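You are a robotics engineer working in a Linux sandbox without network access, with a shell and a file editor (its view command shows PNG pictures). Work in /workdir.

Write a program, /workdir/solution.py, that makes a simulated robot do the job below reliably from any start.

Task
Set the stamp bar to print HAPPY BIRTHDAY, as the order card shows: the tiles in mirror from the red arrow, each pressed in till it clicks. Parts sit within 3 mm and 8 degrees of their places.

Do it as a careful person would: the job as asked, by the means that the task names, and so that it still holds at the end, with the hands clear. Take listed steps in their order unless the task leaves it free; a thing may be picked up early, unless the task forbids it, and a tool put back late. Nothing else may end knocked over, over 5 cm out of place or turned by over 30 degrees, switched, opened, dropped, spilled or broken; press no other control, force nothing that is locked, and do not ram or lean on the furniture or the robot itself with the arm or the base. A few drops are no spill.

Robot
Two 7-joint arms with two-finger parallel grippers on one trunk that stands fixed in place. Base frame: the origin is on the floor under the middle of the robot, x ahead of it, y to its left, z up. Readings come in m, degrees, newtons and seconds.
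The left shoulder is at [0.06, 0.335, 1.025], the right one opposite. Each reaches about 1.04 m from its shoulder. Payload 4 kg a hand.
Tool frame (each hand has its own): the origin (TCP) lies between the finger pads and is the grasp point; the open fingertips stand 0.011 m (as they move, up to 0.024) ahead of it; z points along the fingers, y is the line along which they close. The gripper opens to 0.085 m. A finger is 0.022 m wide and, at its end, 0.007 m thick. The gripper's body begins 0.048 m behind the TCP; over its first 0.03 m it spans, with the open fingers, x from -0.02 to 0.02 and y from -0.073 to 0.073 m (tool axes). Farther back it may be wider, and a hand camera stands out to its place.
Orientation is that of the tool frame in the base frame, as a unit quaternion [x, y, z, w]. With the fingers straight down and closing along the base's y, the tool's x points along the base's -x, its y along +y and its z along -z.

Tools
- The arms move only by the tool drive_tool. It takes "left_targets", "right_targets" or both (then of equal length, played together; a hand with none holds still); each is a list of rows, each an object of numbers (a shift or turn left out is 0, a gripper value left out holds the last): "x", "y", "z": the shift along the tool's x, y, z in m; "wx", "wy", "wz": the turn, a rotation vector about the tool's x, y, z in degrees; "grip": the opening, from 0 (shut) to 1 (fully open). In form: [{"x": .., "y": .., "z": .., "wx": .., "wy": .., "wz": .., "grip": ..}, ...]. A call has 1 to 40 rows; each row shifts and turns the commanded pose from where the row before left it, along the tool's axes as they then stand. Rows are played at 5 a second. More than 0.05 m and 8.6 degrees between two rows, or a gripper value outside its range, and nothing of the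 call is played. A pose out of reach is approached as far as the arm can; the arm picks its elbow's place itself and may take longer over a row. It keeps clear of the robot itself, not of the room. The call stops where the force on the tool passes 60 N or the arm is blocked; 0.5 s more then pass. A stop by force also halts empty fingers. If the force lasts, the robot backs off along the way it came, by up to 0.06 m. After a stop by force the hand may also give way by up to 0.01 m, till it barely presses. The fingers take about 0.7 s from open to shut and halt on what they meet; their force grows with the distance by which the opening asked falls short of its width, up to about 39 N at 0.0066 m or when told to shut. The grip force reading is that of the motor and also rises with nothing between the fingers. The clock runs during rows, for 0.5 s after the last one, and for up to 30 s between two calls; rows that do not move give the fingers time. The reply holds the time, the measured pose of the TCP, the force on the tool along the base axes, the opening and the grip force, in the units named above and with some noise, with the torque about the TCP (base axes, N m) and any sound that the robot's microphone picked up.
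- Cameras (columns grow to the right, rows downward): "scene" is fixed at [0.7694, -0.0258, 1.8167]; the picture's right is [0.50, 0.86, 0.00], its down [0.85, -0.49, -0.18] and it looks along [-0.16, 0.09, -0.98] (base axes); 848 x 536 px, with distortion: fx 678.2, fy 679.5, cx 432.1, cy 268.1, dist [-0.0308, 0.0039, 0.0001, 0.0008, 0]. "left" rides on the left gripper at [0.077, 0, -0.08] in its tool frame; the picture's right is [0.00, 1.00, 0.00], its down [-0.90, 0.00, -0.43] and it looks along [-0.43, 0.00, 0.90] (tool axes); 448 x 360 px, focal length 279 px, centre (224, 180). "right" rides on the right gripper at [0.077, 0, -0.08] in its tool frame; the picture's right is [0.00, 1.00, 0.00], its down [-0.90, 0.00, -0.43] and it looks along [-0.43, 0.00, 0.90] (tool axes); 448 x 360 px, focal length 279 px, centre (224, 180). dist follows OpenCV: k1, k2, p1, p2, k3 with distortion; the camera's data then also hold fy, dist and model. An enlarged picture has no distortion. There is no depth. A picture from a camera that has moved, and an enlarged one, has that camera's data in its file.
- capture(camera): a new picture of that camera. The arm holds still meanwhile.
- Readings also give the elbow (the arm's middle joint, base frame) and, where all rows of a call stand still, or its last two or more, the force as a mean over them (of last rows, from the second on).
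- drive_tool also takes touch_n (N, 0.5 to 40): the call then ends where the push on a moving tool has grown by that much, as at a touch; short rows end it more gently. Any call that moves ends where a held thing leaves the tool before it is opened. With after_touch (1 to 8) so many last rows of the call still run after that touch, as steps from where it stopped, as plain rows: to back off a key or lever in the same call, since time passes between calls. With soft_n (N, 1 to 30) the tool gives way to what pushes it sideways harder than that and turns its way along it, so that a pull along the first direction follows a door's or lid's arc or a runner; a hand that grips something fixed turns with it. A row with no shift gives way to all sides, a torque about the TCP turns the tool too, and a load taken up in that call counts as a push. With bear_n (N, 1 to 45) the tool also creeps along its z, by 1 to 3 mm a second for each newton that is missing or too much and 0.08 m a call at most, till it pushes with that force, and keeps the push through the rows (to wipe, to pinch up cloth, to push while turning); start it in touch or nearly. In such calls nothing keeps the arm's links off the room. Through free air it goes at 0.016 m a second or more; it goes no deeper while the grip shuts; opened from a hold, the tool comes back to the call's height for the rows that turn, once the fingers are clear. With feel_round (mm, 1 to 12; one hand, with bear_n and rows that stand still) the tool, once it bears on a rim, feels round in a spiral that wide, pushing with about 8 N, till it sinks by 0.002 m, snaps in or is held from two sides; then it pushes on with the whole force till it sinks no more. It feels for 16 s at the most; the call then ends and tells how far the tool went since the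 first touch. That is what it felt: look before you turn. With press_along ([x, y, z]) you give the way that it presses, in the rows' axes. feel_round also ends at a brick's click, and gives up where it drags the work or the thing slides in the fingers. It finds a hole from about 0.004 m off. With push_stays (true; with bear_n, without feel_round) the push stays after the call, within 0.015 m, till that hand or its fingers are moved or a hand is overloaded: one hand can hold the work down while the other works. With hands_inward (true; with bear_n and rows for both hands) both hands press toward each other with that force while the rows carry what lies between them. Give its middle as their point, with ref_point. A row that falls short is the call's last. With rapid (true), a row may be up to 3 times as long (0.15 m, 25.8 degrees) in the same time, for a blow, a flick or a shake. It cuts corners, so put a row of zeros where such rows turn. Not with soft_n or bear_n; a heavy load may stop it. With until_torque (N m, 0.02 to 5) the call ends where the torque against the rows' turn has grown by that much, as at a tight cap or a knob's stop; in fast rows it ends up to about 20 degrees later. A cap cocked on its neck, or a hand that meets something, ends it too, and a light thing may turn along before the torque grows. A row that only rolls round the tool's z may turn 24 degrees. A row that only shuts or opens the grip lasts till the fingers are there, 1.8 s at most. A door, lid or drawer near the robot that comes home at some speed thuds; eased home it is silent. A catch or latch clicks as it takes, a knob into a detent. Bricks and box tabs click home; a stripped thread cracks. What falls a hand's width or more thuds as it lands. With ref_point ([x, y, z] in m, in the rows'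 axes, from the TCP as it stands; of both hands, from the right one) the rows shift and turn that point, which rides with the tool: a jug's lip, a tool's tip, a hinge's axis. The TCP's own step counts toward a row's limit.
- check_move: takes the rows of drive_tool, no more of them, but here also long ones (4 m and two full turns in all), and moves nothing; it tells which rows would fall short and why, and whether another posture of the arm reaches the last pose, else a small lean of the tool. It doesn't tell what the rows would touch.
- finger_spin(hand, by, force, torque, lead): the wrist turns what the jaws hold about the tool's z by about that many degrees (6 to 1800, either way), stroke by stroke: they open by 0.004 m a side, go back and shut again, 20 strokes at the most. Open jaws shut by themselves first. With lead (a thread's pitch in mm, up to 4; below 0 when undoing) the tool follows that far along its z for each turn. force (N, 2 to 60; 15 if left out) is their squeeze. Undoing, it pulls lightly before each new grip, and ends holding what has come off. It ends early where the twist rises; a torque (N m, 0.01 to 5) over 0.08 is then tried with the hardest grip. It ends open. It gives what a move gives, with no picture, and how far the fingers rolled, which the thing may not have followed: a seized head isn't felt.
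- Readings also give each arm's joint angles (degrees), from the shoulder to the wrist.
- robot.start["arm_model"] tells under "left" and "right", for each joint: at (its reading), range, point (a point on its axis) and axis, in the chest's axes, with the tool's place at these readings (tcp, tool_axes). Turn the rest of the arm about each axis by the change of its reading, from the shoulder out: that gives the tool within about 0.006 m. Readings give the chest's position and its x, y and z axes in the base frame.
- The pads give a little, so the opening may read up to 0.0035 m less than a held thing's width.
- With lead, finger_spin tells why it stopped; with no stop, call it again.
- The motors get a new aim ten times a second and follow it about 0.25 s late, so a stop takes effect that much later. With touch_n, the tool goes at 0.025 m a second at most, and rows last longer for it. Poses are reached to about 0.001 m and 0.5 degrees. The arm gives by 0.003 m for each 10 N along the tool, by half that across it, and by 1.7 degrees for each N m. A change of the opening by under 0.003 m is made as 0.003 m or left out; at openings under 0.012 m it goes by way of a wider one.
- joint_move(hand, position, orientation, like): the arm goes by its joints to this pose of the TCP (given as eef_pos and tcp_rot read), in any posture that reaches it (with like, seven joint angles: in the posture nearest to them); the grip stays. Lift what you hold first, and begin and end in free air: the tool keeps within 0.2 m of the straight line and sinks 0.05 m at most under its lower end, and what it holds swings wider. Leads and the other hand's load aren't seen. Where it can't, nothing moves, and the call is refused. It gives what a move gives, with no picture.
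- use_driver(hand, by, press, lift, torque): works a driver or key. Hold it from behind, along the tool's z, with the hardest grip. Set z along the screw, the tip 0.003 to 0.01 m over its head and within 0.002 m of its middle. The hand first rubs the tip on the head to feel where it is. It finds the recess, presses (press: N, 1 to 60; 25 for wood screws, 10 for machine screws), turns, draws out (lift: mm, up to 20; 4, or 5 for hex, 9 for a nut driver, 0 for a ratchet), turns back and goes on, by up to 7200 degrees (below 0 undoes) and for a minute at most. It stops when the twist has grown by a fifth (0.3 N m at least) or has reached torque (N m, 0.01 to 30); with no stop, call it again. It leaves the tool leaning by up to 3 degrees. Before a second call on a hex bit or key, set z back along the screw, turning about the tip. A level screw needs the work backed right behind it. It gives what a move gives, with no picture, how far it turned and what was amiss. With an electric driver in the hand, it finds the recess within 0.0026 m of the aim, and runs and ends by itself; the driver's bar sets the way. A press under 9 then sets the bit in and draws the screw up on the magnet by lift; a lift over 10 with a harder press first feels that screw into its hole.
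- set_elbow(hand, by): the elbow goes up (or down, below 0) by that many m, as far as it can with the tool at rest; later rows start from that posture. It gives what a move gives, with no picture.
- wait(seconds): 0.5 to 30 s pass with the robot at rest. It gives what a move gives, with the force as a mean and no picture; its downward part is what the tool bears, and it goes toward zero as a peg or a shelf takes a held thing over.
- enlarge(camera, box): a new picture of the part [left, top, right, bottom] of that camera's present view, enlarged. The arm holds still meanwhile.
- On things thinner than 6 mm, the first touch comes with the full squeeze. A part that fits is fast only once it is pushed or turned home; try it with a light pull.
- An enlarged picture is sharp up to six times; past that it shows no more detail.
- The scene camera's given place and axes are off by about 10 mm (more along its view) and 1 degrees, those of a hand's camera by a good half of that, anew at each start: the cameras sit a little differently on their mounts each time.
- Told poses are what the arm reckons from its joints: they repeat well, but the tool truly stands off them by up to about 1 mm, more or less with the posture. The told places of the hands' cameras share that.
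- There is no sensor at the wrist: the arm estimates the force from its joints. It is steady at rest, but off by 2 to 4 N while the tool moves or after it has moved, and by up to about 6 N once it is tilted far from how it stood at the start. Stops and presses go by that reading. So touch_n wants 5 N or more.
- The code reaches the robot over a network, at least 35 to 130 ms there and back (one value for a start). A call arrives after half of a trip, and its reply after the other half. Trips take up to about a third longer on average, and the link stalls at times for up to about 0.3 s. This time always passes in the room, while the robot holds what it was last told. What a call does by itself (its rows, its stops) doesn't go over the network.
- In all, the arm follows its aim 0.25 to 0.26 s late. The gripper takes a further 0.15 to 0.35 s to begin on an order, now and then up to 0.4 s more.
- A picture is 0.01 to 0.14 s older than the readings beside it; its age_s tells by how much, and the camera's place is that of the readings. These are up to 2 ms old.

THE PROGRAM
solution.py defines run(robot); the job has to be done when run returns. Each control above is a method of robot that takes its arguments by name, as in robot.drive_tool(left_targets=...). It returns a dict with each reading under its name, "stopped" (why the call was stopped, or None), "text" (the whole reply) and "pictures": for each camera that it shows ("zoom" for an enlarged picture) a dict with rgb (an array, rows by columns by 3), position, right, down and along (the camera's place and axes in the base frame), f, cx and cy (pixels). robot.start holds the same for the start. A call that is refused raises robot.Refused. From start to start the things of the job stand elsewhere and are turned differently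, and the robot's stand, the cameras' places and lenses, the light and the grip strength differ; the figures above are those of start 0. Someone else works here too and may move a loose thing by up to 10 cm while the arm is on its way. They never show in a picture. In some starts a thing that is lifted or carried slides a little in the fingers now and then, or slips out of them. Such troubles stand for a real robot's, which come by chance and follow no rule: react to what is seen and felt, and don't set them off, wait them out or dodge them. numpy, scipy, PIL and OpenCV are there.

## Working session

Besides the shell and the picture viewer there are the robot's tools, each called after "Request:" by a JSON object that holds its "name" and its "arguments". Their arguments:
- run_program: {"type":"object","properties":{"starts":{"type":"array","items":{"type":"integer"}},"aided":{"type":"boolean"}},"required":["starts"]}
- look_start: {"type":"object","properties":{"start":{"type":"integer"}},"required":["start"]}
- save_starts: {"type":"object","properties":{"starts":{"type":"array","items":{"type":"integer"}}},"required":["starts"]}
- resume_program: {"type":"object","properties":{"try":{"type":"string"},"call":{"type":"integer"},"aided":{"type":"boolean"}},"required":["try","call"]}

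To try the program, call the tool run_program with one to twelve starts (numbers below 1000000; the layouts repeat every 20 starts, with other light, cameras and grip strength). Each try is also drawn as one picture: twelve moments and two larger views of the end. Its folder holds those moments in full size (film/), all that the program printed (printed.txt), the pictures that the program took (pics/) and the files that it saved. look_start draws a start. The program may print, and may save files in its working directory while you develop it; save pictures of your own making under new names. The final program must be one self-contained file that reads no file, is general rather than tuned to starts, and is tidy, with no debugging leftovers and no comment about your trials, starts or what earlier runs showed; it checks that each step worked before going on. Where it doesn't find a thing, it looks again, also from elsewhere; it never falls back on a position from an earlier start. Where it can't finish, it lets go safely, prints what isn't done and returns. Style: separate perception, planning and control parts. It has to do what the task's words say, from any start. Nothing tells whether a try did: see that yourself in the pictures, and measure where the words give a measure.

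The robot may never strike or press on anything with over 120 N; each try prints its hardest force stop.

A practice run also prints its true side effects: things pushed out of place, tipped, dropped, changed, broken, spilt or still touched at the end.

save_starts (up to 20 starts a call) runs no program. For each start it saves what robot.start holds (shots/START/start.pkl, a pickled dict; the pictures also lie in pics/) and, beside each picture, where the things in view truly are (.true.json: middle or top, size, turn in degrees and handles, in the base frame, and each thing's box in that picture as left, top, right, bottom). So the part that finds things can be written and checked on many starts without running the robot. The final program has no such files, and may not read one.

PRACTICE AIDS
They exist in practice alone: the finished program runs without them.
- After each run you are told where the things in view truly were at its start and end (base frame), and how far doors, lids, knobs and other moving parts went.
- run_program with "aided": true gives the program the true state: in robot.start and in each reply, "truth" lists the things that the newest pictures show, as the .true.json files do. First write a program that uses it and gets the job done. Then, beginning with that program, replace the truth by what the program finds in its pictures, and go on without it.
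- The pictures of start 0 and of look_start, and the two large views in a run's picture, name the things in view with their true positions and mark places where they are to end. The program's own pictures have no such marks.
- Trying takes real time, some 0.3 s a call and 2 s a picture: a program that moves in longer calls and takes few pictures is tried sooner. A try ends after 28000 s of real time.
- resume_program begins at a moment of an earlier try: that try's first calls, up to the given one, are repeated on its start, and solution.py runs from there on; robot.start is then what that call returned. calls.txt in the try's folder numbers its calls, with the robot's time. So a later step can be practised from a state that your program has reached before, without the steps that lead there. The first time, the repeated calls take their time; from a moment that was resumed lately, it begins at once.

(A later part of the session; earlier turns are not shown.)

View /workdir/runs/010_start0/film.png

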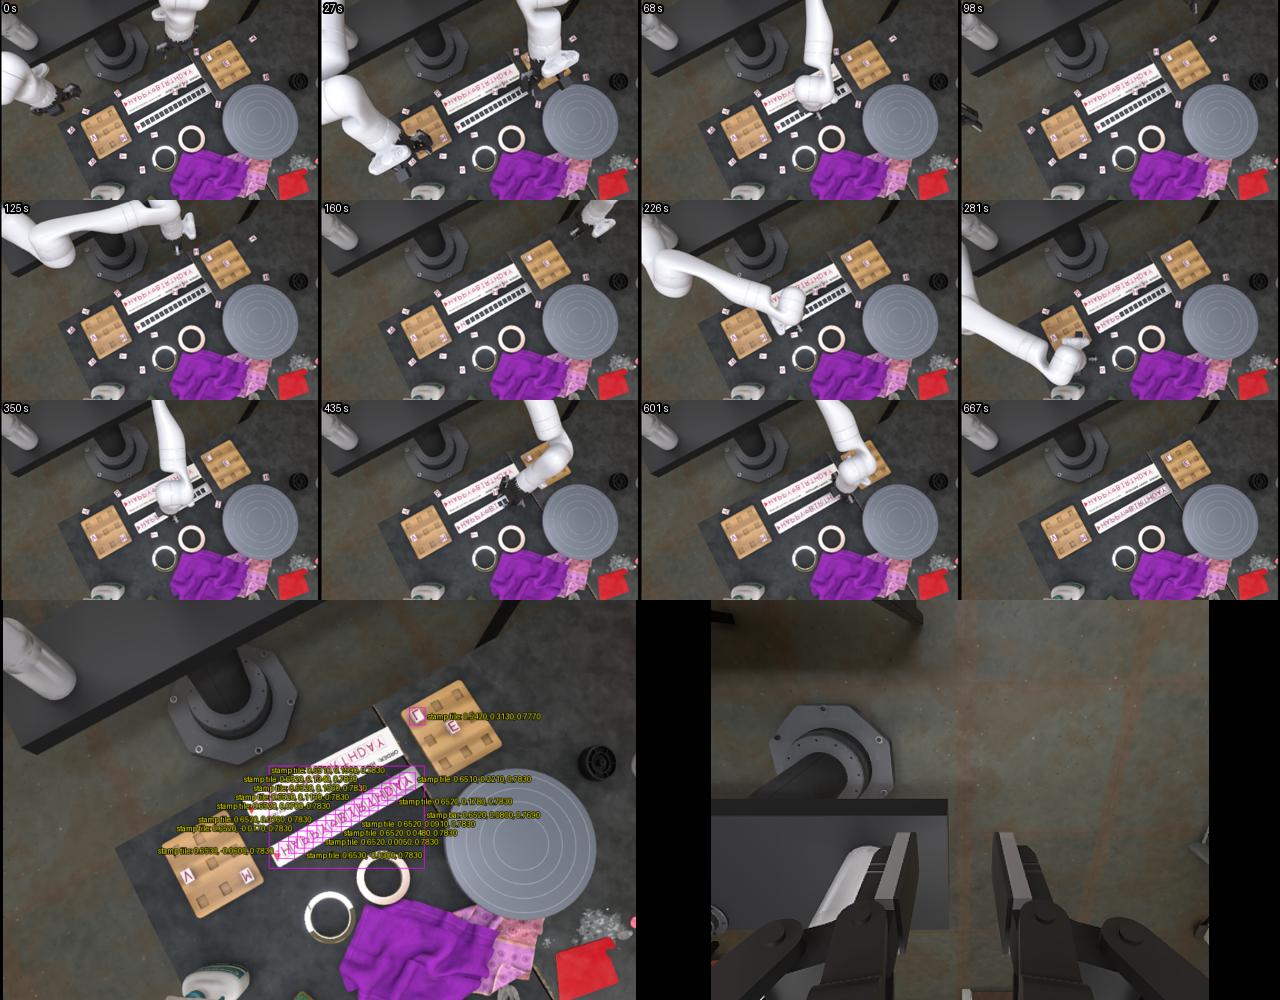

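```bash
cd /workdir; ls; wc -l src/*.py dev/*.py; ls runs
```

```text
dev
pics
runs
shots
solution.py
src
start0
   165 src/00_head.py
   246 src/10_views.py
   163 src/11_bar.py
   454 src/12_tiles.py
    65 src/13_cloud.py
    86 src/14_table.py
   159 src/20_arm.py
   249 src/21_grasps.py
   199 src/30_control.py
   246 src/40_scout.py
   270 src/41_setter.py
    58 dev/base.py
     6 dev/build.py
   109 dev/collect.py
     4 dev/ed.py
    58 dev/lib.py
    15 dev/mont.py
    23 dev/rec.py
     9 dev/setup0.py
     4 dev/showcloud.py
    10 dev/t.py
    16 dev/t_cal.py
    20 dev/t_cloud.py
    28 dev/t_glyph.py
    20 dev/t_tiles.py
     7 dev/x1.py
    56 dev/x2.py
    35 dev/x3.py
    47 dev/x4.py
  2827 total
002_start0
003_start0
004_start0
005_start17
005_start3
006_start0
007_start0
008_start0
009_start0
010_start0
010_start1
010_start3
010_start6
```

```bash
cd /workdir; cat src/00_head.py src/20_arm.py
```

```text
"""Set the stamp bar to print HAPPY BIRTHDAY.

The hand cameras survey the table and are calibrated on the bar's slots. Each
tile is then found, read, gripped by its ends, lined up over its slot by eye and
pressed home. A tile that lies on its side, or that the hand cannot take straight
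to its slot, is first set down on a free spot and taken again.

Poses are 4x4 matrices in the base frame; lengths are in m and angles in degrees.
"""
import contextlib
import copy
import functools
import itertools
from dataclasses import dataclass, field

import cv2
import numpy as np
from scipy import ndimage
from scipy.optimize import least_squares
from scipy.spatial import ConvexHull, cKDTree
from scipy.spatial.transform import Rotation

# =============================================================================
# The parts
# =============================================================================

MM = 0.001
X, Y, Z = np.eye(3)
HEART = "*"
TEXT = "HAPPY" + HEART + "BIRTHDAY"
TABLE_Z = 0.76                                 # nominal; measured from the bar
WORK_AREA = np.array([[0.20, -0.66], [0.93, 0.66]])

# Tile frame: origin in the middle of the face under the letter, z out of that
# face, y toward the letter's top. Boxes are (low corner, high corner).
TILE_BODY = np.array([[-10.0, -13.5, -13.0], [10.0, 13.5, 0.0]]) * MM
TILE_FOOT = np.array([[-7.0, -9.0, -20.0], [7.0, 9.0, -13.0]]) * MM
TILE_RELIEF = np.array([[-7.4, -10.4, 0.0], [7.4, 10.4, 2.0]]) * MM
TILE_MIDDLE = np.array([0.0, 0.0, -9.0]) * MM
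EDGE_RADIUS = 0.7 * MM
STROKE_RADIUS = 1.1 * MM

# Letters as seen on a tile (in mirror): polylines x0, y0, x1, y1, ... in mm.
STEM = [6.25, -9.2, 6.25, 9.2]
GLYPHS = {
    "A": [[-6.25, -9.2, 0, 9.2, 6.25, -9.2], [-4.2, -3.4, 4.2, -3.4]],
    "B": [STEM + [0.3, 9.2, -3.3, 7.8, -4.7, 4.8, -3.3, 1.7, 0.3, 0.4],
          [6.25, 0.4, -0.3, 0.4, -4.3, -1, -5.9, -4.4, -4.3, -7.8, -0.3, -9.2, 6.25, -9.2]],
    "D": [STEM + [1.2, 9.2, -2.3, 8, -5, 4.6, -6, 0, -5, -4.6, -2.3, -8, 1.2, -9.2, 6.25, -9.2]],
    "E": [[-6.25, -9.2] + STEM + [-6.25, 9.2], [6.25, 0, -3.7, 0]],
    "H": [STEM, [-6.25, -9.2, -6.25, 9.2], [-6.25, 0, 6.25, 0]],
    "I": [[0, -9.2, 0, 9.2], [-3.4, 9.2, 3.4, 9.2], [-3.4, -9.2, 3.4, -9.2]],
    "L": [[-6.25, -9.2] + STEM],
    "M": [STEM + [0, -1.8, -6.25, 9.2, -6.25, -9.2]],
    "P": [STEM + [0, 9.2, -3.6, 8.2, -5.7, 5.7, -5.7, 2.6, -3.6, 0.1, 0, -0.9, 6.25, -0.9]],
    "R": [STEM + [0, 9.2, -3.4, 8.2, -5.5, 5.9, -5.5, 3.1, -3.4, 0.8, 0, -0.2, 6.25, -0.2],
          [0, -0.2, -6.25, -9.2]],
    "T": [[0, -9.2, 0, 9.2], [-6.25, 9.2, 6.25, 9.2]],
    "V": [[-6.25, 9.2, 0, -9.2, 6.25, 9.2]],
    "Y": [[-6.25, 9.2, 0, 0, 6.25, 9.2], [0, 0, 0, -9.2]],
    HEART: [[0, -6.6, -6.1, 1, -6.1, 4.4, -3.4, 6.3, 0, 2.9, 3.4, 6.3, 6.1, 4.4, 6.1, 1, 0, -6.6]],
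}
HALF_TURN_ALIKE = "HI"

# Bar frame: origin in the middle of its top, x toward the red arrow, z up. A tile
# that is set right has the same axes.
BAR_BOX = np.array([[-172.5, -23.0, -19.0], [172.5, 23.0, 0.0]]) * MM
SLOT_X = (139.75 - 21.5 * np.arange(len(TEXT))) * MM
SLOT_MOUTH = np.array([17.4, 21.4]) * MM
ARROW_SPOTS = np.array([[x, y, 0.0] for x in (160.0, 164.0) for y in (-2.0, 2.0)]) * MM
SEATED_Z = 13.0 * MM                           # tile origin over the bar's top, when home

# The hands
HANDS = ("left", "right")
SIDES = (1.0, -1.0)
FULL_OPENING = 0.085
FINGERTIP = 0.0235                             # ahead of the TCP, at a tile's width
LENS_PLACE = np.array([0.077, 0.0, -0.08])     # of a hand's camera, in the tool's frame
PICTURE = np.array([448.0, 360.0])


# =============================================================================
# Geometry
# =============================================================================

def unit(v):
    return v / np.maximum(np.linalg.norm(v, axis=-1, keepdims=True), 1e-12)


def pose_of(position=(0.0, 0.0, 0.0), axes=np.eye(3)):
    pose = np.eye(4)
    pose[:3, :3] = axes
    pose[:3, 3] = position
    return pose


def rotation(vector):
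    """Matrix of a rotation vector in radians."""
    return cv2.Rodrigues(np.asarray(vector, float))[0]


def rotation_vector(axes):
    return Rotation.from_matrix(axes).as_rotvec()


def about(axis, degrees):
    return rotation(np.radians(degrees) * axis)


def inverse(pose):
    return pose_of(-pose[:3, :3].T @ pose[:3, 3], pose[:3, :3].T)


def carry(pose, points):
    """Points given in the frame of a pose, in the frame that the pose is given in."""
    return points @ pose[:3, :3].T + pose[:3, 3]


def shifted(pose, shift):
    return pose_of(pose[:3, 3] + shift, pose[:3, :3])


def nudged(pose, step):
    """The pose after a shift (step[:3]) and a turn (step[3:], radians) along its own axes."""
    return pose @ pose_of(step[:3], rotation(step[3:]))


def angle_between(a, b):
    return np.degrees(np.arccos(np.clip(unit(a) @ unit(b), -1.0, 1.0)))


def gap_between(a, b):
    """Distance and angle from one pose to another."""
    cosine = (np.trace(a[:3, :3].T @ b[:3, :3]) - 1.0) / 2.0
    return np.linalg.norm(a[:3, 3] - b[:3, 3]), np.degrees(np.arccos(np.clip(cosine, -1.0, 1.0)))


def fingers_down(yaw=0.0, pitch=0.0):
    """Tool axes. At yaw 0 the camera is on the robot's side; pitch turns it to look back."""
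    return about(Z, yaw) @ np.diag([-1.0, 1.0, -1.0]) @ about(Y, pitch)


def corners(box):
    return np.array(list(itertools.product(*box.T)))


def grown(box, margin):
    return box + np.array([[-1.0], [1.0]]) * margin


def box_distance(box, points):
    """Signed distance of points to a box."""
    excess = np.maximum(box[0] - points, points - box[1])
    return np.linalg.norm(np.maximum(excess, 0.0), axis=-1) + np.minimum(excess.max(axis=-1), 0.0)


def hidden_by(box, points, eye):
    """Which of the points the box hides from the eye."""
    ray = eye - points
    ray = np.where(np.abs(ray) < 1e-9, 1e-9, ray)
    a, b = (box[0] - points) / ray, (box[1] - points) / ray
    enter, leave = np.minimum(a, b).max(axis=1), np.maximum(a, b).min(axis=1)
    return (enter < leave) & (leave > 0.0) & (enter < 1.0)


# =============================================================================
# Planning: where an arm reaches and where it has room
# =============================================================================

SHOULDER = np.array([0.06, 0.335, 1.025])      # the left one
UPPER_ARM, FOREARM, WRIST_TO_TCP = 0.421, 0.314, 0.310
ROW_SHIFT, ROW_TURN = 0.046, 8.0
TRAVEL_ROOM = 0.020                            # kept on the way, beyond each part's own margin
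FAR = 0.03                                     # more room than this is of no interest


def posture(side, tools, swivel=30.0):
    """For tool poses: wrist, elbow, the wrist's bend and its roll. swivel swings the elbow outward."""
    shoulder = SHOULDER * [1.0, side, 1.0]
    wrist = tools[..., :3, 3] - WRIST_TO_TCP * tools[..., :3, 2]
    span = np.linalg.norm(wrist - shoulder, axis=-1, keepdims=True)
    line = (wrist - shoulder) / span
    up = unit(Z - line * line[..., 2:])
    swing = np.cos(np.radians(swivel)) * up + np.sin(np.radians(swivel)) * side * np.cross(up, line)
    along = np.minimum((span ** 2 + UPPER_ARM ** 2 - FOREARM ** 2) / (2.0 * span), UPPER_ARM)
    elbow = shoulder + along * line + np.sqrt(UPPER_ARM ** 2 - along ** 2) * swing
    x, y, z = np.einsum("...i,...ij->j...", unit(wrist - elbow), tools[..., :3, :3])
    return wrist, elbow, np.degrees(np.arccos(np.clip(z, -1.0, 1.0))), np.degrees(np.arctan2(-y, x))


def tilt_of(tools):
    return np.degrees(np.arccos(np.clip(-tools[..., 2, 2], -1.0, 1.0)))


def strain(side, tools, roll_limit=162.0):
    """A cost that grows as tool poses near the end of the arm's reach; infinite beyond it."""
    wrist, _, bend, roll = posture(side, tools)
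    span = np.linalg.norm(wrist - SHOULDER * [1.0, side, 1.0], axis=-1)
    spare = np.stack([(0.728 - span) / 0.035, (span - 0.30) / 0.06, (113.0 - bend) / 8.0, (bend - 18.0) / 20.0,
                      (roll_limit - np.abs(roll)) / 20.0, (wrist[..., 0] - 0.17) / 0.06,
                      (0.45 + side * wrist[..., 1]) / 0.1, (64.0 - tilt_of(tools)) / 5.0])
    return np.where(spare.min(axis=0) > 0.0, 3.0 * (np.clip(1.0 - spare, 0.0, 1.0) ** 2).sum(axis=0), np.inf)


def bodies_of_hand(opening, held=None):
    """The hand's parts as (pose in the tool's frame, box, rounding, margin wanted); the fingers come first."""
    half = opening / 2.0 / MM
    rows = []
    for way in (1.0, -1.0):
        rows += [([-8.5, way * (half + 2.5), -16], [8.5, way * (half + 4.5), 21], 2.5, 0),
                 ([-7.5, way * half, -20], [7.5, way * (half + 13), 16], 0, 0)]
    rows += [([-15, -half - 33, -50], [15, half + 33, -18], 0, 4),          # knuckles
             ([-20, -68, -95], [20, 68, -48], 0, 6),                        # palm
             ([30, -22, -125], [100, 22, -72], 0, 8),                       # camera
             ([-55, -16, -127], [-30, 16, -78], 0, 8),
             ([30, -47, -171], [76, 47, -137], 0, 8),
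             ([0, 0, -290], [0, 0, -115], 42, 8),                           # wrist
             ([0, 0, -310], [0, 0, -310], 56, 8)]
    bodies = [(np.eye(4), np.sort([a, b], axis=0) * MM, rounding * MM, margin * MM) for a, b, rounding, margin in rows]
    return bodies + [(held, box, 0.0, 0.0) for box in (TILE_BODY, TILE_FOOT) if held is not None]


class Obstacles:
    """The table, and points on everything that stands on it."""

    def __init__(self, table, without=None, with_bar=True):
        known, rough = table.known_points(without, with_bar), table.cloud[table.cloud[:, 2] > table.z + 7 * MM]
        heights = rough[:, 2] - table.z
        rough[heights < 0.016, 2] = np.minimum(rough[heights < 0.016, 2], table.z + 0.012)
        doubt = np.select([heights < 0.016, heights < 0.045], [7 * MM, 4 * MM], 0.0)    # stereo swells low things
        self.points, self.doubt = np.vstack([known, rough]), np.append(np.zeros(len(known)), doubt)
        self.floor, self.tree = table.z, cKDTree(self.points)

    def gaps(self, poses, box, rounding):
        """Least distance to a rounded box at each of the poses, as far as that is of interest."""
        gaps = (poses[:, 2, :3] @ corners(box).T).min(axis=1) + poses[:, 2, 3] - self.floor
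        middles = poses[:, :3, :3] @ box.mean(axis=0) + poses[:, :3, 3]
        radius = np.linalg.norm(box[1] - box[0]) / 2.0 + rounding + FAR + 0.01
        for k, near in enumerate(self.tree.query_ball_point(middles, radius)):
            if near:
                local = (self.points[near] - poses[k, :3, 3]) @ poses[k, :3, :3]
                gaps[k] = min(gaps[k], (box_distance(box, local) + self.doubt[near]).min())
        return gaps - rounding

    def room(self, side, tools, bodies):
        """Least room beyond its margin that any of the bodies or the forearm has, at each tool pose."""
        tools = np.reshape(tools, (-1, 4, 4))
        rooms = [self.gaps(tools @ pose, box, rounding) - margin for pose, box, rounding, margin in bodies]
        for swivel in (10.0, 60.0):
            wrist, elbow, _, _ = posture(side, tools, swivel)
            forearm = wrist + np.linspace(0.1, 1.0, 8)[:, None, None] * (elbow - wrist)
            rooms.append(self.tree.query(forearm, distance_upper_bound=0.1)[0].min(axis=0) - 0.055)
        return np.minimum(np.min(rooms, axis=0), FAR)


def lean_and_yaw(tool):
    """Tool axes as a turn about the vertical, and a lean (a rotation vector) that follows it."""
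    lean = unit(np.cross(-Z, tool[:3, 2])) * np.radians(tilt_of(tool))
    upright = rotation(-lean) @ tool[:3, :3]
    return lean, np.degrees(np.arctan2(-upright[1, 0], -upright[0, 0]))


def leg(start, goal, extra_turns=0, fineness=1.0):
    """Tool poses, a row or less apart, along the straight way to the goal."""
    (lean, yaw), (last_lean, last_yaw) = lean_and_yaw(start), lean_and_yaw(goal)
    turn = (last_yaw - yaw + 180.0) % 360.0 - 180.0 + 360.0 * extra_turns
    shift = goal[:3, 3] - start[:3, 3]
    swing = np.degrees(np.linalg.norm(last_lean - lean))
    sweep = np.sqrt(turn ** 2 + swing ** 2 + abs(turn) * swing * np.linalg.norm(last_lean + lean) / 2.0)
    count = max(1, int(np.ceil(fineness * max(np.linalg.norm(shift) / ROW_SHIFT, sweep / ROW_TURN))))
    return [pose_of(start[:3, 3] + s * shift, rotation(lean + s * (last_lean - lean)) @ fingers_down(yaw + s * turn))
            for s in np.arange(1, count + 1) / count]


def backed(tool, distance):
    return shifted(tool, -distance * tool[:3, 2])


def via_points(start, goal, floor, wary):
    """Ever more roundabout ways: each as the poses before its main leg and those after it.

    The first wary of them, the lowest, are left out for all but short moves.
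    """
    def raised(tool, z):
        return shifted(tool, max(z - tool[2, 3], 0.0) * Z)

    heights = floor + np.array([0.085, 0.11, 0.14, 0.18, 0.23, 0.28, 0.33])
    plain = [([], [])] + [([raised(start, height)], [raised(goal, height)]) for height in heights]
    yield from plain[min(wary, 6) if gap_between(start, goal)[0] > 0.1 else 0:]
    chance = np.random.default_rng(0)
    for _ in range(150):
        ends = []
        for tool in (start, goal):
            near = backed(tool, chance.uniform(0.0, 0.1))
            place = near[:3, 3] + chance.uniform([-0.16, -0.12, 0.0], [0.04, 0.12, 0.14])
            ends.append([near, pose_of(place, fingers_down(lean_and_yaw(tool)[1]))][:chance.integers(3)])
        yield ends[0], ends[1][::-1]


def routes(side, start, roll, goal, obstacles, bodies, wary=0):
    """Clear ways to the goal, each a list of tool poses a row apart; roll is the wrist's at the start."""
    def path(before, after, turns, fineness):
        stops = [start, *before, *after, goal]
        return [pose for k, (a, b) in enumerate(zip(stops, stops[1:])) if not np.allclose(a, b)
                for pose in leg(a, b, turns if k == len(before) else 0, fineness)] or [goal]

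    def reachable(tools):
        rolls = np.unwrap([roll, *posture(side, tools)[3]], period=360.0)
        stuck = ~np.isfinite(strain(side, tools, np.inf))
        return (np.abs(rolls).max() < max(172.0, np.abs(rolls[:2]).max() + 4.0) and abs(rolls[-1]) < 180.0
                and not stuck[np.argmin(stuck):].any())

    ends = obstacles.room(side, [start, goal], bodies)
    for before, after in via_points(start, goal, obstacles.floor, wary):
        for turns in (0, -1, 1):
            if reachable(np.array(path(before, after, turns, 1.0))):
                tools = np.array(path(before, after, turns, 3.0))
                apart = np.linalg.norm(tools[:, None, :3, 3] - [start[:3, 3], goal[:3, 3]], axis=2)
                wanted = np.minimum((ends + 0.2 * apart).min(axis=1) - 1.5 * MM, TRAVEL_ROOM)
                if (obstacles.room(side, tools, bodies) >= wanted).all():
                    yield path(before, after, turns, 1.0)
                break
```

```bash
cd /workdir; cat src/21_grasps.py src/30_control.py
```

```text
# =============================================================================
# Planning: how to take a tile and where to put it
# =============================================================================

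READY = 0.038                                  # the hand waits this far short of a tile
LIFT = 0.012                                   # a tile is first lifted straight up by this
HOVER = 0.040                                  # and is looked at this far over its place
FINGER_PLAY = 0.009                            # opening beyond a tile's width
PAD_OUTLINE = np.array([[side * x, 0.0, z] for side in (-1, 1)
                        for x, z in [(8.5, 23.5), (10.3, 22.8)] + [(11.0, z) for z in range(21, -6, -2)]]) * MM


@dataclass(eq=False)
class Grasp:
    tool: np.ndarray            # the tool's pose in the tile's frame
    width: float
    cost: float = 0.0

    @property
    def opening(self):
        return self.width + FINGER_PLAY

    @property
    def bodies(self):
        """The hand's parts with the tile held."""
        return bodies_of_hand(self.width, inverse(self.tool))


@functools.cache
def all_grasps():
    """Grips across the tile's length and width, from all round, at several depths and offsets."""
    grasps = []
    for closing, pitch, depth, offset in itertools.product(
            (Y, -Y, X, -X), range(-180, 180, 10), (2.5, 0.5, -1.5), (0.0, -2.5, 2.5, -4.5, 4.5)):
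        along = about(closing, pitch) @ -Z
        tip = TILE_BODY.mean(axis=0) + (depth * along + offset * np.cross(closing, Z)) * MM
        tool = pose_of(tip - FINGERTIP * along, np.column_stack([np.cross(closing, along), closing, along]))
        cost = 0.09 * (2.5 - depth) ** 2 + 0.04 * offset ** 2
        grasps.append(Grasp(tool, 2.0 * np.abs(closing) @ TILE_BODY[1], cost))
    return grasps


def seating_cost(tools, slot, filled, leeway=0.0):
    """Cost of holding a tile so (tool poses in the seat's frame) to set it; infinite if the pads are in the way."""
    pads = np.einsum("nij,pj->npi", tools[:, :3, :3], PAD_OUTLINE) + tools[:, None, :3, 3]
    low_x = np.where(pads[..., 2] < MM, pads[..., 0], 0.0)
    limit = (11.2 if {slot - 1, slot + 1} <= filled else 10.3) * MM + leeway
    fits = (np.abs(tools[:, 1, 1]) > 0.9) & (pads[..., 2].min(axis=1) > TILE_BODY[0, 2] + 2 * MM - 2 * leeway)
    fits &= (low_x.max(axis=1) < limit) | (slot - 1 not in filled)
    fits &= (low_x.min(axis=1) > -limit) | (slot + 1 not in filled)
    return np.where(fits & (tilt_of(tools) < 36.0), (tilt_of(tools) / 16.0) ** 2, np.inf)


def approach(tool):
    """The poses that the hand passes in taking a tile, or in putting it down."""
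    lifted = shifted(tool, LIFT * Z)
    return np.array([tool, backed(tool, READY / 2), backed(tool, READY), lifted, backed(lifted, READY - LIFT)])


def hovering(tool, over_bar):
    """Where a held tile is looked at before it goes down. Over the bar, the hand stands aside to show the slot."""
    return shifted(tool, HOVER * Z - (0.028 * unit(tool[:3, 0] * [1.0, 1.0, 0.0]) if over_bar else 0.0))


def wriggle(tool):
    """Poses that work a tile's foot through the slot's bevelled mouth, which catches on a straight push."""
    heights = [6.5, 5.5, 4.5, 3.5] + [2.5] * 9
    circling = [1.3 * about(Z, 60.0 * k)[:, 0] + height * Z for k, height in enumerate(heights)]
    return [shifted(tool, step * MM) for step in [8.0 * Z, *circling, 2.5 * Z]]


def crowding(side, tools, opening, obstacles, for_fingers=None):
    """A cost that grows as the hand comes near other things; infinite if it would strike them."""
    bodies = bodies_of_hand(opening)
    fingers = (for_fingers or obstacles).room(side, tools, bodies[:4]).min()
    rest = obstacles.room(side, tools, bodies[4:]).min()
    if fingers < -1.0 * MM or rest < 0.0:
        return np.inf
    return 4.0 * np.exp(-fingers / (2.5 * MM)) + 6.0 * (1.0 - rest / FAR) ** 3


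def effort(side, tools):
    return strain(side, tools) + (tilt_of(tools) / 32.0) ** 2


@dataclass(eq=False)
class Goal:
    """A place for a tile: a slot, or a free spot on the table."""
    pose: np.ndarray            # in the bar's frame for a slot, else in the base frame
    slot: int = None
    cost: float = 0.0

    def place(self, table):
        return self.pose if self.slot is None else table.bar @ self.pose


@dataclass
class Plan:
    side: float
    grasp: Grasp
    goal: Goal
    cost: float


def slot_goals(slot):
    turns = (0.0, 180.0) if TEXT[slot] in HALF_TURN_ALIKE else (0.0,)
    return [Goal(seat_in_bar(slot) @ pose_of(axes=about(Z, turn)), slot) for turn in turns]


def free_spots(table, tile, count=14):
    """(place, cost) of bare spots that lie between known things, and so are on the table."""
    known, heights = table.known_points(without=tile), table.cloud[:, 2] - table.z
    near = np.vstack([known, table.cloud[heights > 0.0]])
    hull = ConvexHull(near[np.linalg.norm(near - table.bar[:3, 3], axis=1) < 0.5, :2]).equations
    spots = np.array(list(itertools.product(*(np.arange(low, high, 0.012) for low, high in WORK_AREA.T))))
    spots = spots[(spots @ hull[:, :2].T + hull[:, 2] < -0.04).all(axis=1)]

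    def distance_to(points):
        return cKDTree(points[:, :2]).query(spots)[0]

    solid = distance_to(np.vstack([known, table.cloud[heights > 0.02]]))
    high = distance_to(table.cloud[heights > 0.05])
    around = cKDTree(table.cloud[:, :2]).query_ball_point(spots, 0.024)
    costs = (np.clip((0.055 - solid) / 0.015, 0.0, None) ** 2 + np.clip((0.15 - high) / 0.035, 0.0, None) ** 2
             + [np.clip(heights[some] / 0.008 - 0.4, 0.0, 1.0).sum() / 12.0 for some in around]
             + 5.0 * np.linalg.norm(spots - table.bar[:2, 3], axis=1)
             + 30.0 * np.clip(spots[:, 0] - table.bar[0, 3] - 0.1, 0.0, None))
    costs[(solid < 0.033) | (high < 0.06)] = np.inf
    chosen = []
    for k in np.argsort(costs):
        if len(chosen) < count and costs[k] < 12.0 and all(np.linalg.norm(spots[k] - s) > 0.04 for s, _ in chosen):
            chosen.append((spots[k], costs[k]))
    return chosen


def parking_goals(table, tile, slot):
    """Ways to set a tile down so that it is a step nearer to its slot."""
    def resting(spot, axes):
        pose = pose_of([*spot, 0.0], axes)
        return shifted(pose, (table.z - lowest_point(pose)) * Z)

    spots = free_spots(table, tile)
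    stances = [(np.eye(3), 8.0)] + [(about(Y, turn), 25.0) for turn in (-90.0, 90.0) if tile.tilt > 100.0]
    goals = [Goal(resting(spot, about(Z, yaw) @ axes), None, cost + extra)
             for spot, cost in spots for axes, extra in stances for yaw in range(0, 360, 30)]
    if slot is None or not goals:
        return goals
    tools = np.array([g.tool for g in all_grasps() if g.cost < 0.6])
    seating = seating_cost(tools, slot, table.filled)
    tools, seating = tools[np.isfinite(seating)], seating[np.isfinite(seating)]
    poses = np.array([goal.pose for goal in goals])
    onward = np.min([effort(side, poses[:, None] @ tools) + effort(side, table.seat(slot) @ tools) + seating
                     for side in SIDES], axis=(0, 2))
    for goal, cost in zip(goals, onward):
        goal.cost += cost if goal.cost < 25.0 else 0.0
    return [goal for goal in goals if np.isfinite(goal.cost)]


class Planner:
    """Chooses hand, grasp and goal for one tile."""

    def __init__(self, table, tile, slot, barred=()):
        self.table, self.tile, self.slot, self.barred = table, tile, slot, barred
        self.obstacles = Obstacles(table, without=tile)
        self.beside_bar = Obstacles(table, without=tile, with_bar=False)

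    def hand_costs(self, side, tools):
        """effort, plus a dear price near poses at which that hand has already failed."""
        costs = effort(side, tools)
        for other_side, pose in self.barred:
            near = np.linalg.norm(tools[..., :3, 3] - pose[:3, 3], axis=-1) < 0.02
            alike = np.einsum("...ij,ij", tools[..., :3, :3], pose[:3, :3]) > 1.0 + 2.0 * np.cos(np.radians(15.0))
            costs = costs + 12.0 * (near & alike) * (side == other_side)
        return costs

    def placing_costs(self, side, grasps, goals, leeway=0.0):
        """Costs, by grasp and goal, of all but the crowding at the goal."""
        tools = np.array([grasp.tool for grasp in grasps])
        costs = self.hand_costs(side, np.array([goal.place(self.table) for goal in goals]) @ tools[:, None])
        for k, goal in enumerate(goals):
            costs[:, k] += goal.cost
            if goal.slot is not None:
                in_seat = inverse(seat_in_bar(goal.slot)) @ goal.pose @ tools
                costs[:, k] += seating_cost(in_seat, goal.slot, self.table.filled, leeway)
        return costs

    def crowding_at(self, side, grasp, goal):
        tool = goal.place(self.table) @ grasp.tool
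        tools = [tool, backed(tool, READY), hovering(tool, goal.slot is not None)]
        if not np.isfinite(strain(side, np.array(tools))).all():
            return np.inf
        return crowding(side, tools, grasp.opening, self.obstacles, None if goal.slot is None else self.beside_bar)

    def cheapest(self, side, grasps, goals, costs, taking, best):
        """The cheapest plan, or best if there is none cheaper; taking gives a grasp's further cost."""
        looked = 0
        for flat in np.argsort(costs, axis=None):
            i, k = np.unravel_index(flat, costs.shape)
            if costs[i, k] >= (best.cost - 0.1 if best else 60.0) or looked > 150:
                break
            cost = costs[i, k] + taking(side, grasps[i])
            if cost < (best.cost if best else np.inf):
                looked += 1
                cost += self.crowding_at(side, grasps[i], goals[k])
                if cost < (best.cost if best else np.inf):
                    best = Plan(side, grasps[i], goals[k], cost)
        return best

    def goal_lists(self):
        if self.slot is not None:
            yield slot_goals(self.slot), 0.0
        yield None, 9.0

    def plan(self, hands):
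        """The best plan for the tile as it lies, or None. hands: (present tool pose, cost of using it) by side."""
        @functools.cache
        def taking(side, grasp):
            tools = approach(self.tile.pose @ grasp.tool)
            if not np.isfinite(strain(side, tools)).all():
                return np.inf
            return crowding(side, tools, grasp.opening, self.obstacles)

        tools = self.tile.pose @ np.array([grasp.tool for grasp in all_grasps()])
        best = None
        for goals, least in self.goal_lists():
            if best and best.cost < least:
                break
            goals = goals or parking_goals(self.table, self.tile, self.slot)
            for side, (present, extra) in hands.items():
                costs = self.hand_costs(side, tools) + [grasp.cost + extra for grasp in all_grasps()]
                costs += np.abs(posture(side, tools)[3] - posture(side, present)[3]) / 300.0
                usable = np.nonzero(np.isfinite(costs))[0]
                if len(usable) and goals:
                    grasps = [all_grasps()[i] for i in usable]
                    costs = costs[usable, None] + self.placing_costs(side, grasps, goals)
                    best = self.cheapest(side, grasps, goals, costs, taking, best)
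        return best

    def plan_held(self, side, grasp):
        """The best goal for the tile as it is held, or None."""
        best = None
        for goals, least in self.goal_lists():
            goals = [] if best and best.cost < least else goals or parking_goals(self.table, self.tile, self.slot)
            if goals:
                costs = self.placing_costs(side, [grasp], goals, 2.0 * MM)
                best = self.cheapest(side, [grasp], goals, costs, lambda *_: 0.0, best)
        return best


# =============================================================================
# Control: the hands
# =============================================================================

SURVEY_Z = 1.10
SETTLING_ROWS = 2                              # still rows after a move, so that the next picture is true


class Trouble(Exception):
    """A step did not go as planned; place is where things should be looked at again."""

    def __init__(self, message, place=None):
        super().__init__(message)
        self.place = place


def rows_along(start, path):
    """drive_tool's rows for a list of tool poses."""
    rows = []
    for a, b in zip([start, *path], path):
        step = inverse(a) @ b
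        values = [*step[:3, 3], *np.degrees(rotation_vector(step[:3, :3]))]
        rows.append(dict(zip(("x", "y", "z", "wx", "wy", "wz"), map(float, values))))
    return rows


class Hand:
    """One arm with its gripper and camera."""

    def __init__(self, robot, name):
        self.robot, self.name, self.side = robot, name, SIDES[HANDS.index(name)]
        self.camera = Camera()
        self.offset = np.zeros(3)              # from the pose as read to the pose as the last picture had it
        self.clicks = 0                        # heard so far
        self.note(robot.start)
        first = View(robot.start["pictures"][name], self.camera)
        self.lens, self.focal = pose_of(LENS_PLACE, self.pose[:3, :3].T @ first.told[:3, :3]), first.f

    def note(self, reply):
        def reading(key):
            return reply[f"{self.name}_{key}"]

        self.pose = pose_of(reading("eef_pos") + self.offset, Rotation.from_quat(reading("tcp_rot")).as_matrix())
        self.opening = reading("grip_width")
        self.roll = self.side * reading("joint angles")[6]
        self.clicks += any(word in str(reply.get("heard")) for word in ("snap", "click"))

    def drive(self, rows, **options):
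        reply = self.robot.drive_tool(**{f"{self.name}_targets": rows}, **options)
        self.note(reply)
        if reply["stopped"] and "touch_n" not in options:
            self.note(self.robot.wait(seconds=0.5))        # fingers that have lost a tile shut meanwhile
        return reply["stopped"]

    def follow(self, path, opening=None, **options):
        """Goes through the poses, which are a row apart; tells why it was stopped, if it was."""
        while True:
            rows = rows_along(self.pose, path[:40])
            if opening is not None:
                rows[0]["grip"] = float(opening / FULL_OPENING)
            stopped = self.drive(rows, **options)
            if stopped or len(path) <= 40:
                return stopped
            path = leg(self.pose, path[40]) + path[41:]

    def go(self, path, opening=None):
        """Like follow, where nothing should be in the way."""
        stopped = self.follow(path + path[-1:] * SETTLING_ROWS, opening)
        distance, angle = gap_between(self.pose, path[-1])
        if stopped or distance > 0.015 or angle > 5.0:
            raise Trouble(f"the {self.name} hand did not arrive ({stopped or 'out of reach'})")

    def move(self, *goals, opening=None):
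        """Goes straight from goal to goal."""
        self.go([pose for a, b in zip([self.pose, *goals], goals) for pose in leg(a, b)], opening)

    def feel_toward(self, goal, force):
        """Goes slowly toward the goal; tells whether it touched something."""
        return bool(self.follow(leg(self.pose, goal), touch_n=force))

    def press(self):
        """Pushes straight down, ever harder, until something clicks; tells whether it did."""
        heard = self.clicks
        for depth in (0.012, 0.020, 0.030):    # the arm gives, so depth makes force
            low, eased = shifted(self.pose, -depth * Z), shifted(self.pose, -1.5 * MM * Z)
            if self.follow([low, low, low, eased], touch_n=40.0) or self.clicks > heard:
                break
        return self.clicks > heard

    def can_follow(self, path):
        stride = -(-len(path) // 40)
        rows = rows_along(self.pose, path[::-stride][::-1])
        return "fall short" not in self.robot.check_move(**{f"{self.name}_targets": rows})["text"]

    def grip(self, opening):
        self.drive([{"grip": float(opening / FULL_OPENING)}])

    def let_go(self, opening):
        self.grip(opening)
        self.follow(leg(self.pose, backed(self.pose, READY)) + [backed(self.pose, READY)] * SETTLING_ROWS)

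    def view(self, box=(0.0, 0.0, *PICTURE)):
        picture = self.robot.enlarge(camera=self.name, box=[float(edge) for edge in box])["pictures"]["zoom"]
        view = View(picture, self.camera)
        seen_at = view.told @ inverse(self.lens)
        self.offset = np.clip(self.offset + seen_at[:3, 3] - self.pose[:3, 3], -1.5 * MM, 1.5 * MM)
        self.pose = seen_at
        fingers = bodies_of_hand(self.opening)[:4]
        view.blockers = [(self.pose, grown(box, rounding + 1.3 * MM)) for _, box, rounding, _ in fingers]
        return view

    def aimed_at(self, point, axes, distance):
        """The tool pose with these axes from which the camera sees the point well above the fingers."""
        sight = axes @ self.lens[:3, :3] @ unit(np.array([0.0, -0.2, 1.0]))
        return pose_of(point - distance * sight - axes @ self.lens[:3, 3], axes)

    def zoom_on(self, point, span):
        """An enlarged view that is about span high at the point."""
        local = carry(inverse(self.pose @ self.lens @ self.camera.mount), point)
        depth = max(local[2], 0.02)
        half = PICTURE / 2.0 * np.clip(span * self.focal / depth / PICTURE[1], 1.0 / 6.0, 1.0)
        middle = np.clip(PICTURE / 2.0 + self.focal * local[:2] / depth, half, PICTURE - half)
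        return self.view([*(middle - half), *(middle + half)])


def rest_pose(side):
    return pose_of([0.33, 0.48 * side, SURVEY_Z], fingers_down(180.0))


class Arms:
    """Gets the hands about: both at once high over the table, else one at a time with the other at rest."""

    def __init__(self, robot, table):
        self.robot, self.table = robot, table
        self.hands = [Hand(robot, name) for name in HANDS]
        self.busy = None
        self.wary = 0                          # grows when a way turns out not to be clear

    def move_both(self, goals, unwind=False):
        """Takes both hands straight to their goals, open; unwind brings the wrists to the middle of their range."""
        legs = []
        for hand, goal in zip(self.hands, goals):
            options = [leg(hand.pose, goal, turns) for turns in ((0, -1, 1) if unwind else (0,))]
            legs.append(min(options, key=lambda path: abs(
                np.unwrap([hand.roll, *posture(hand.side, np.array(path))[3]], period=360.0)[-1])))
        count = max(map(len, legs)) + SETTLING_ROWS
        left, right = (rows_along(hand.pose, path + path[-1:] * (count - len(path)))
                       for hand, path in zip(self.hands, legs))
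        left[0]["grip"] = right[0]["grip"] = 1.0
        for k in range(0, count, 40):
            reply = self.robot.drive_tool(left_targets=left[k:k + 40], right_targets=right[k:k + 40])
            for hand in self.hands:
                hand.note(reply)
            if reply["stopped"]:
                raise Trouble(f"the hands were stopped ({reply['stopped']})")

    def rest_both(self, unwind=False):
        self.move_both([rest_pose(side) for side in SIDES], unwind)

    def use(self, side):
        """That hand, with the other one out of its way."""
        if self.busy is not None and self.busy.side != side:
            self.rest()
        self.busy = self.hands[SIDES.index(side)]
        return self.busy

    def rest(self):
        if self.busy is not None:
            self.travel(self.busy, rest_pose(self.busy.side))
            self.busy = None

    def travel(self, hand, goal, opening=None, held=None, then=(), obstacles=None):
        """Takes the hand to the goal by a clear way. then: poses that it must be able to go on to."""
        obstacles = obstacles or Obstacles(self.table)
        bodies = held.bodies if held else bodies_of_hand(max(hand.opening, opening or 0.0))
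        ways = routes(hand.side, hand.pose, hand.roll, goal, obstacles, bodies, self.wary)
        path = next((way for way in itertools.islice(ways, 5) if hand.can_follow(way + list(then))), None)
        if path is None:
            raise Trouble(f"the {hand.name} hand finds no way")
        try:
            hand.go(path, opening)
        except Trouble:
            self.wary += held is None or hand.opening > held.width / 2.0
            raise

    def look_at(self, hand, points, yaws, distance, held=None):
        """Brings the camera to bear on whichever of the points is the easiest, at one of the yaws."""
        obstacles, bodies = Obstacles(self.table), held.bodies if held else bodies_of_hand(hand.opening)
        leans = [np.eye(3)] + [about(about(Z, way) @ X, lean) for way in range(0, 360, 45) for lean in (15, 30)]
        tools = np.array([hand.aimed_at(point, lean @ fingers_down(yaw), distance)
                          for point in points for yaw in yaws for lean in leans])
        costs = effort(hand.side, tools) + (tilt_of(tools @ hand.lens) / 40.0) ** 2
        costs += np.abs(posture(hand.side, tools)[3] - hand.roll) / 300.0
        for k in np.argsort(costs)[:40]:
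            if np.isfinite(costs[k]) and obstacles.room(hand.side, tools[k], bodies)[0] > TRAVEL_ROOM:
                return self.travel(hand, tools[k], held=held, obstacles=obstacles)
        raise Trouble(f"the {hand.name} hand has no place to look from")
```

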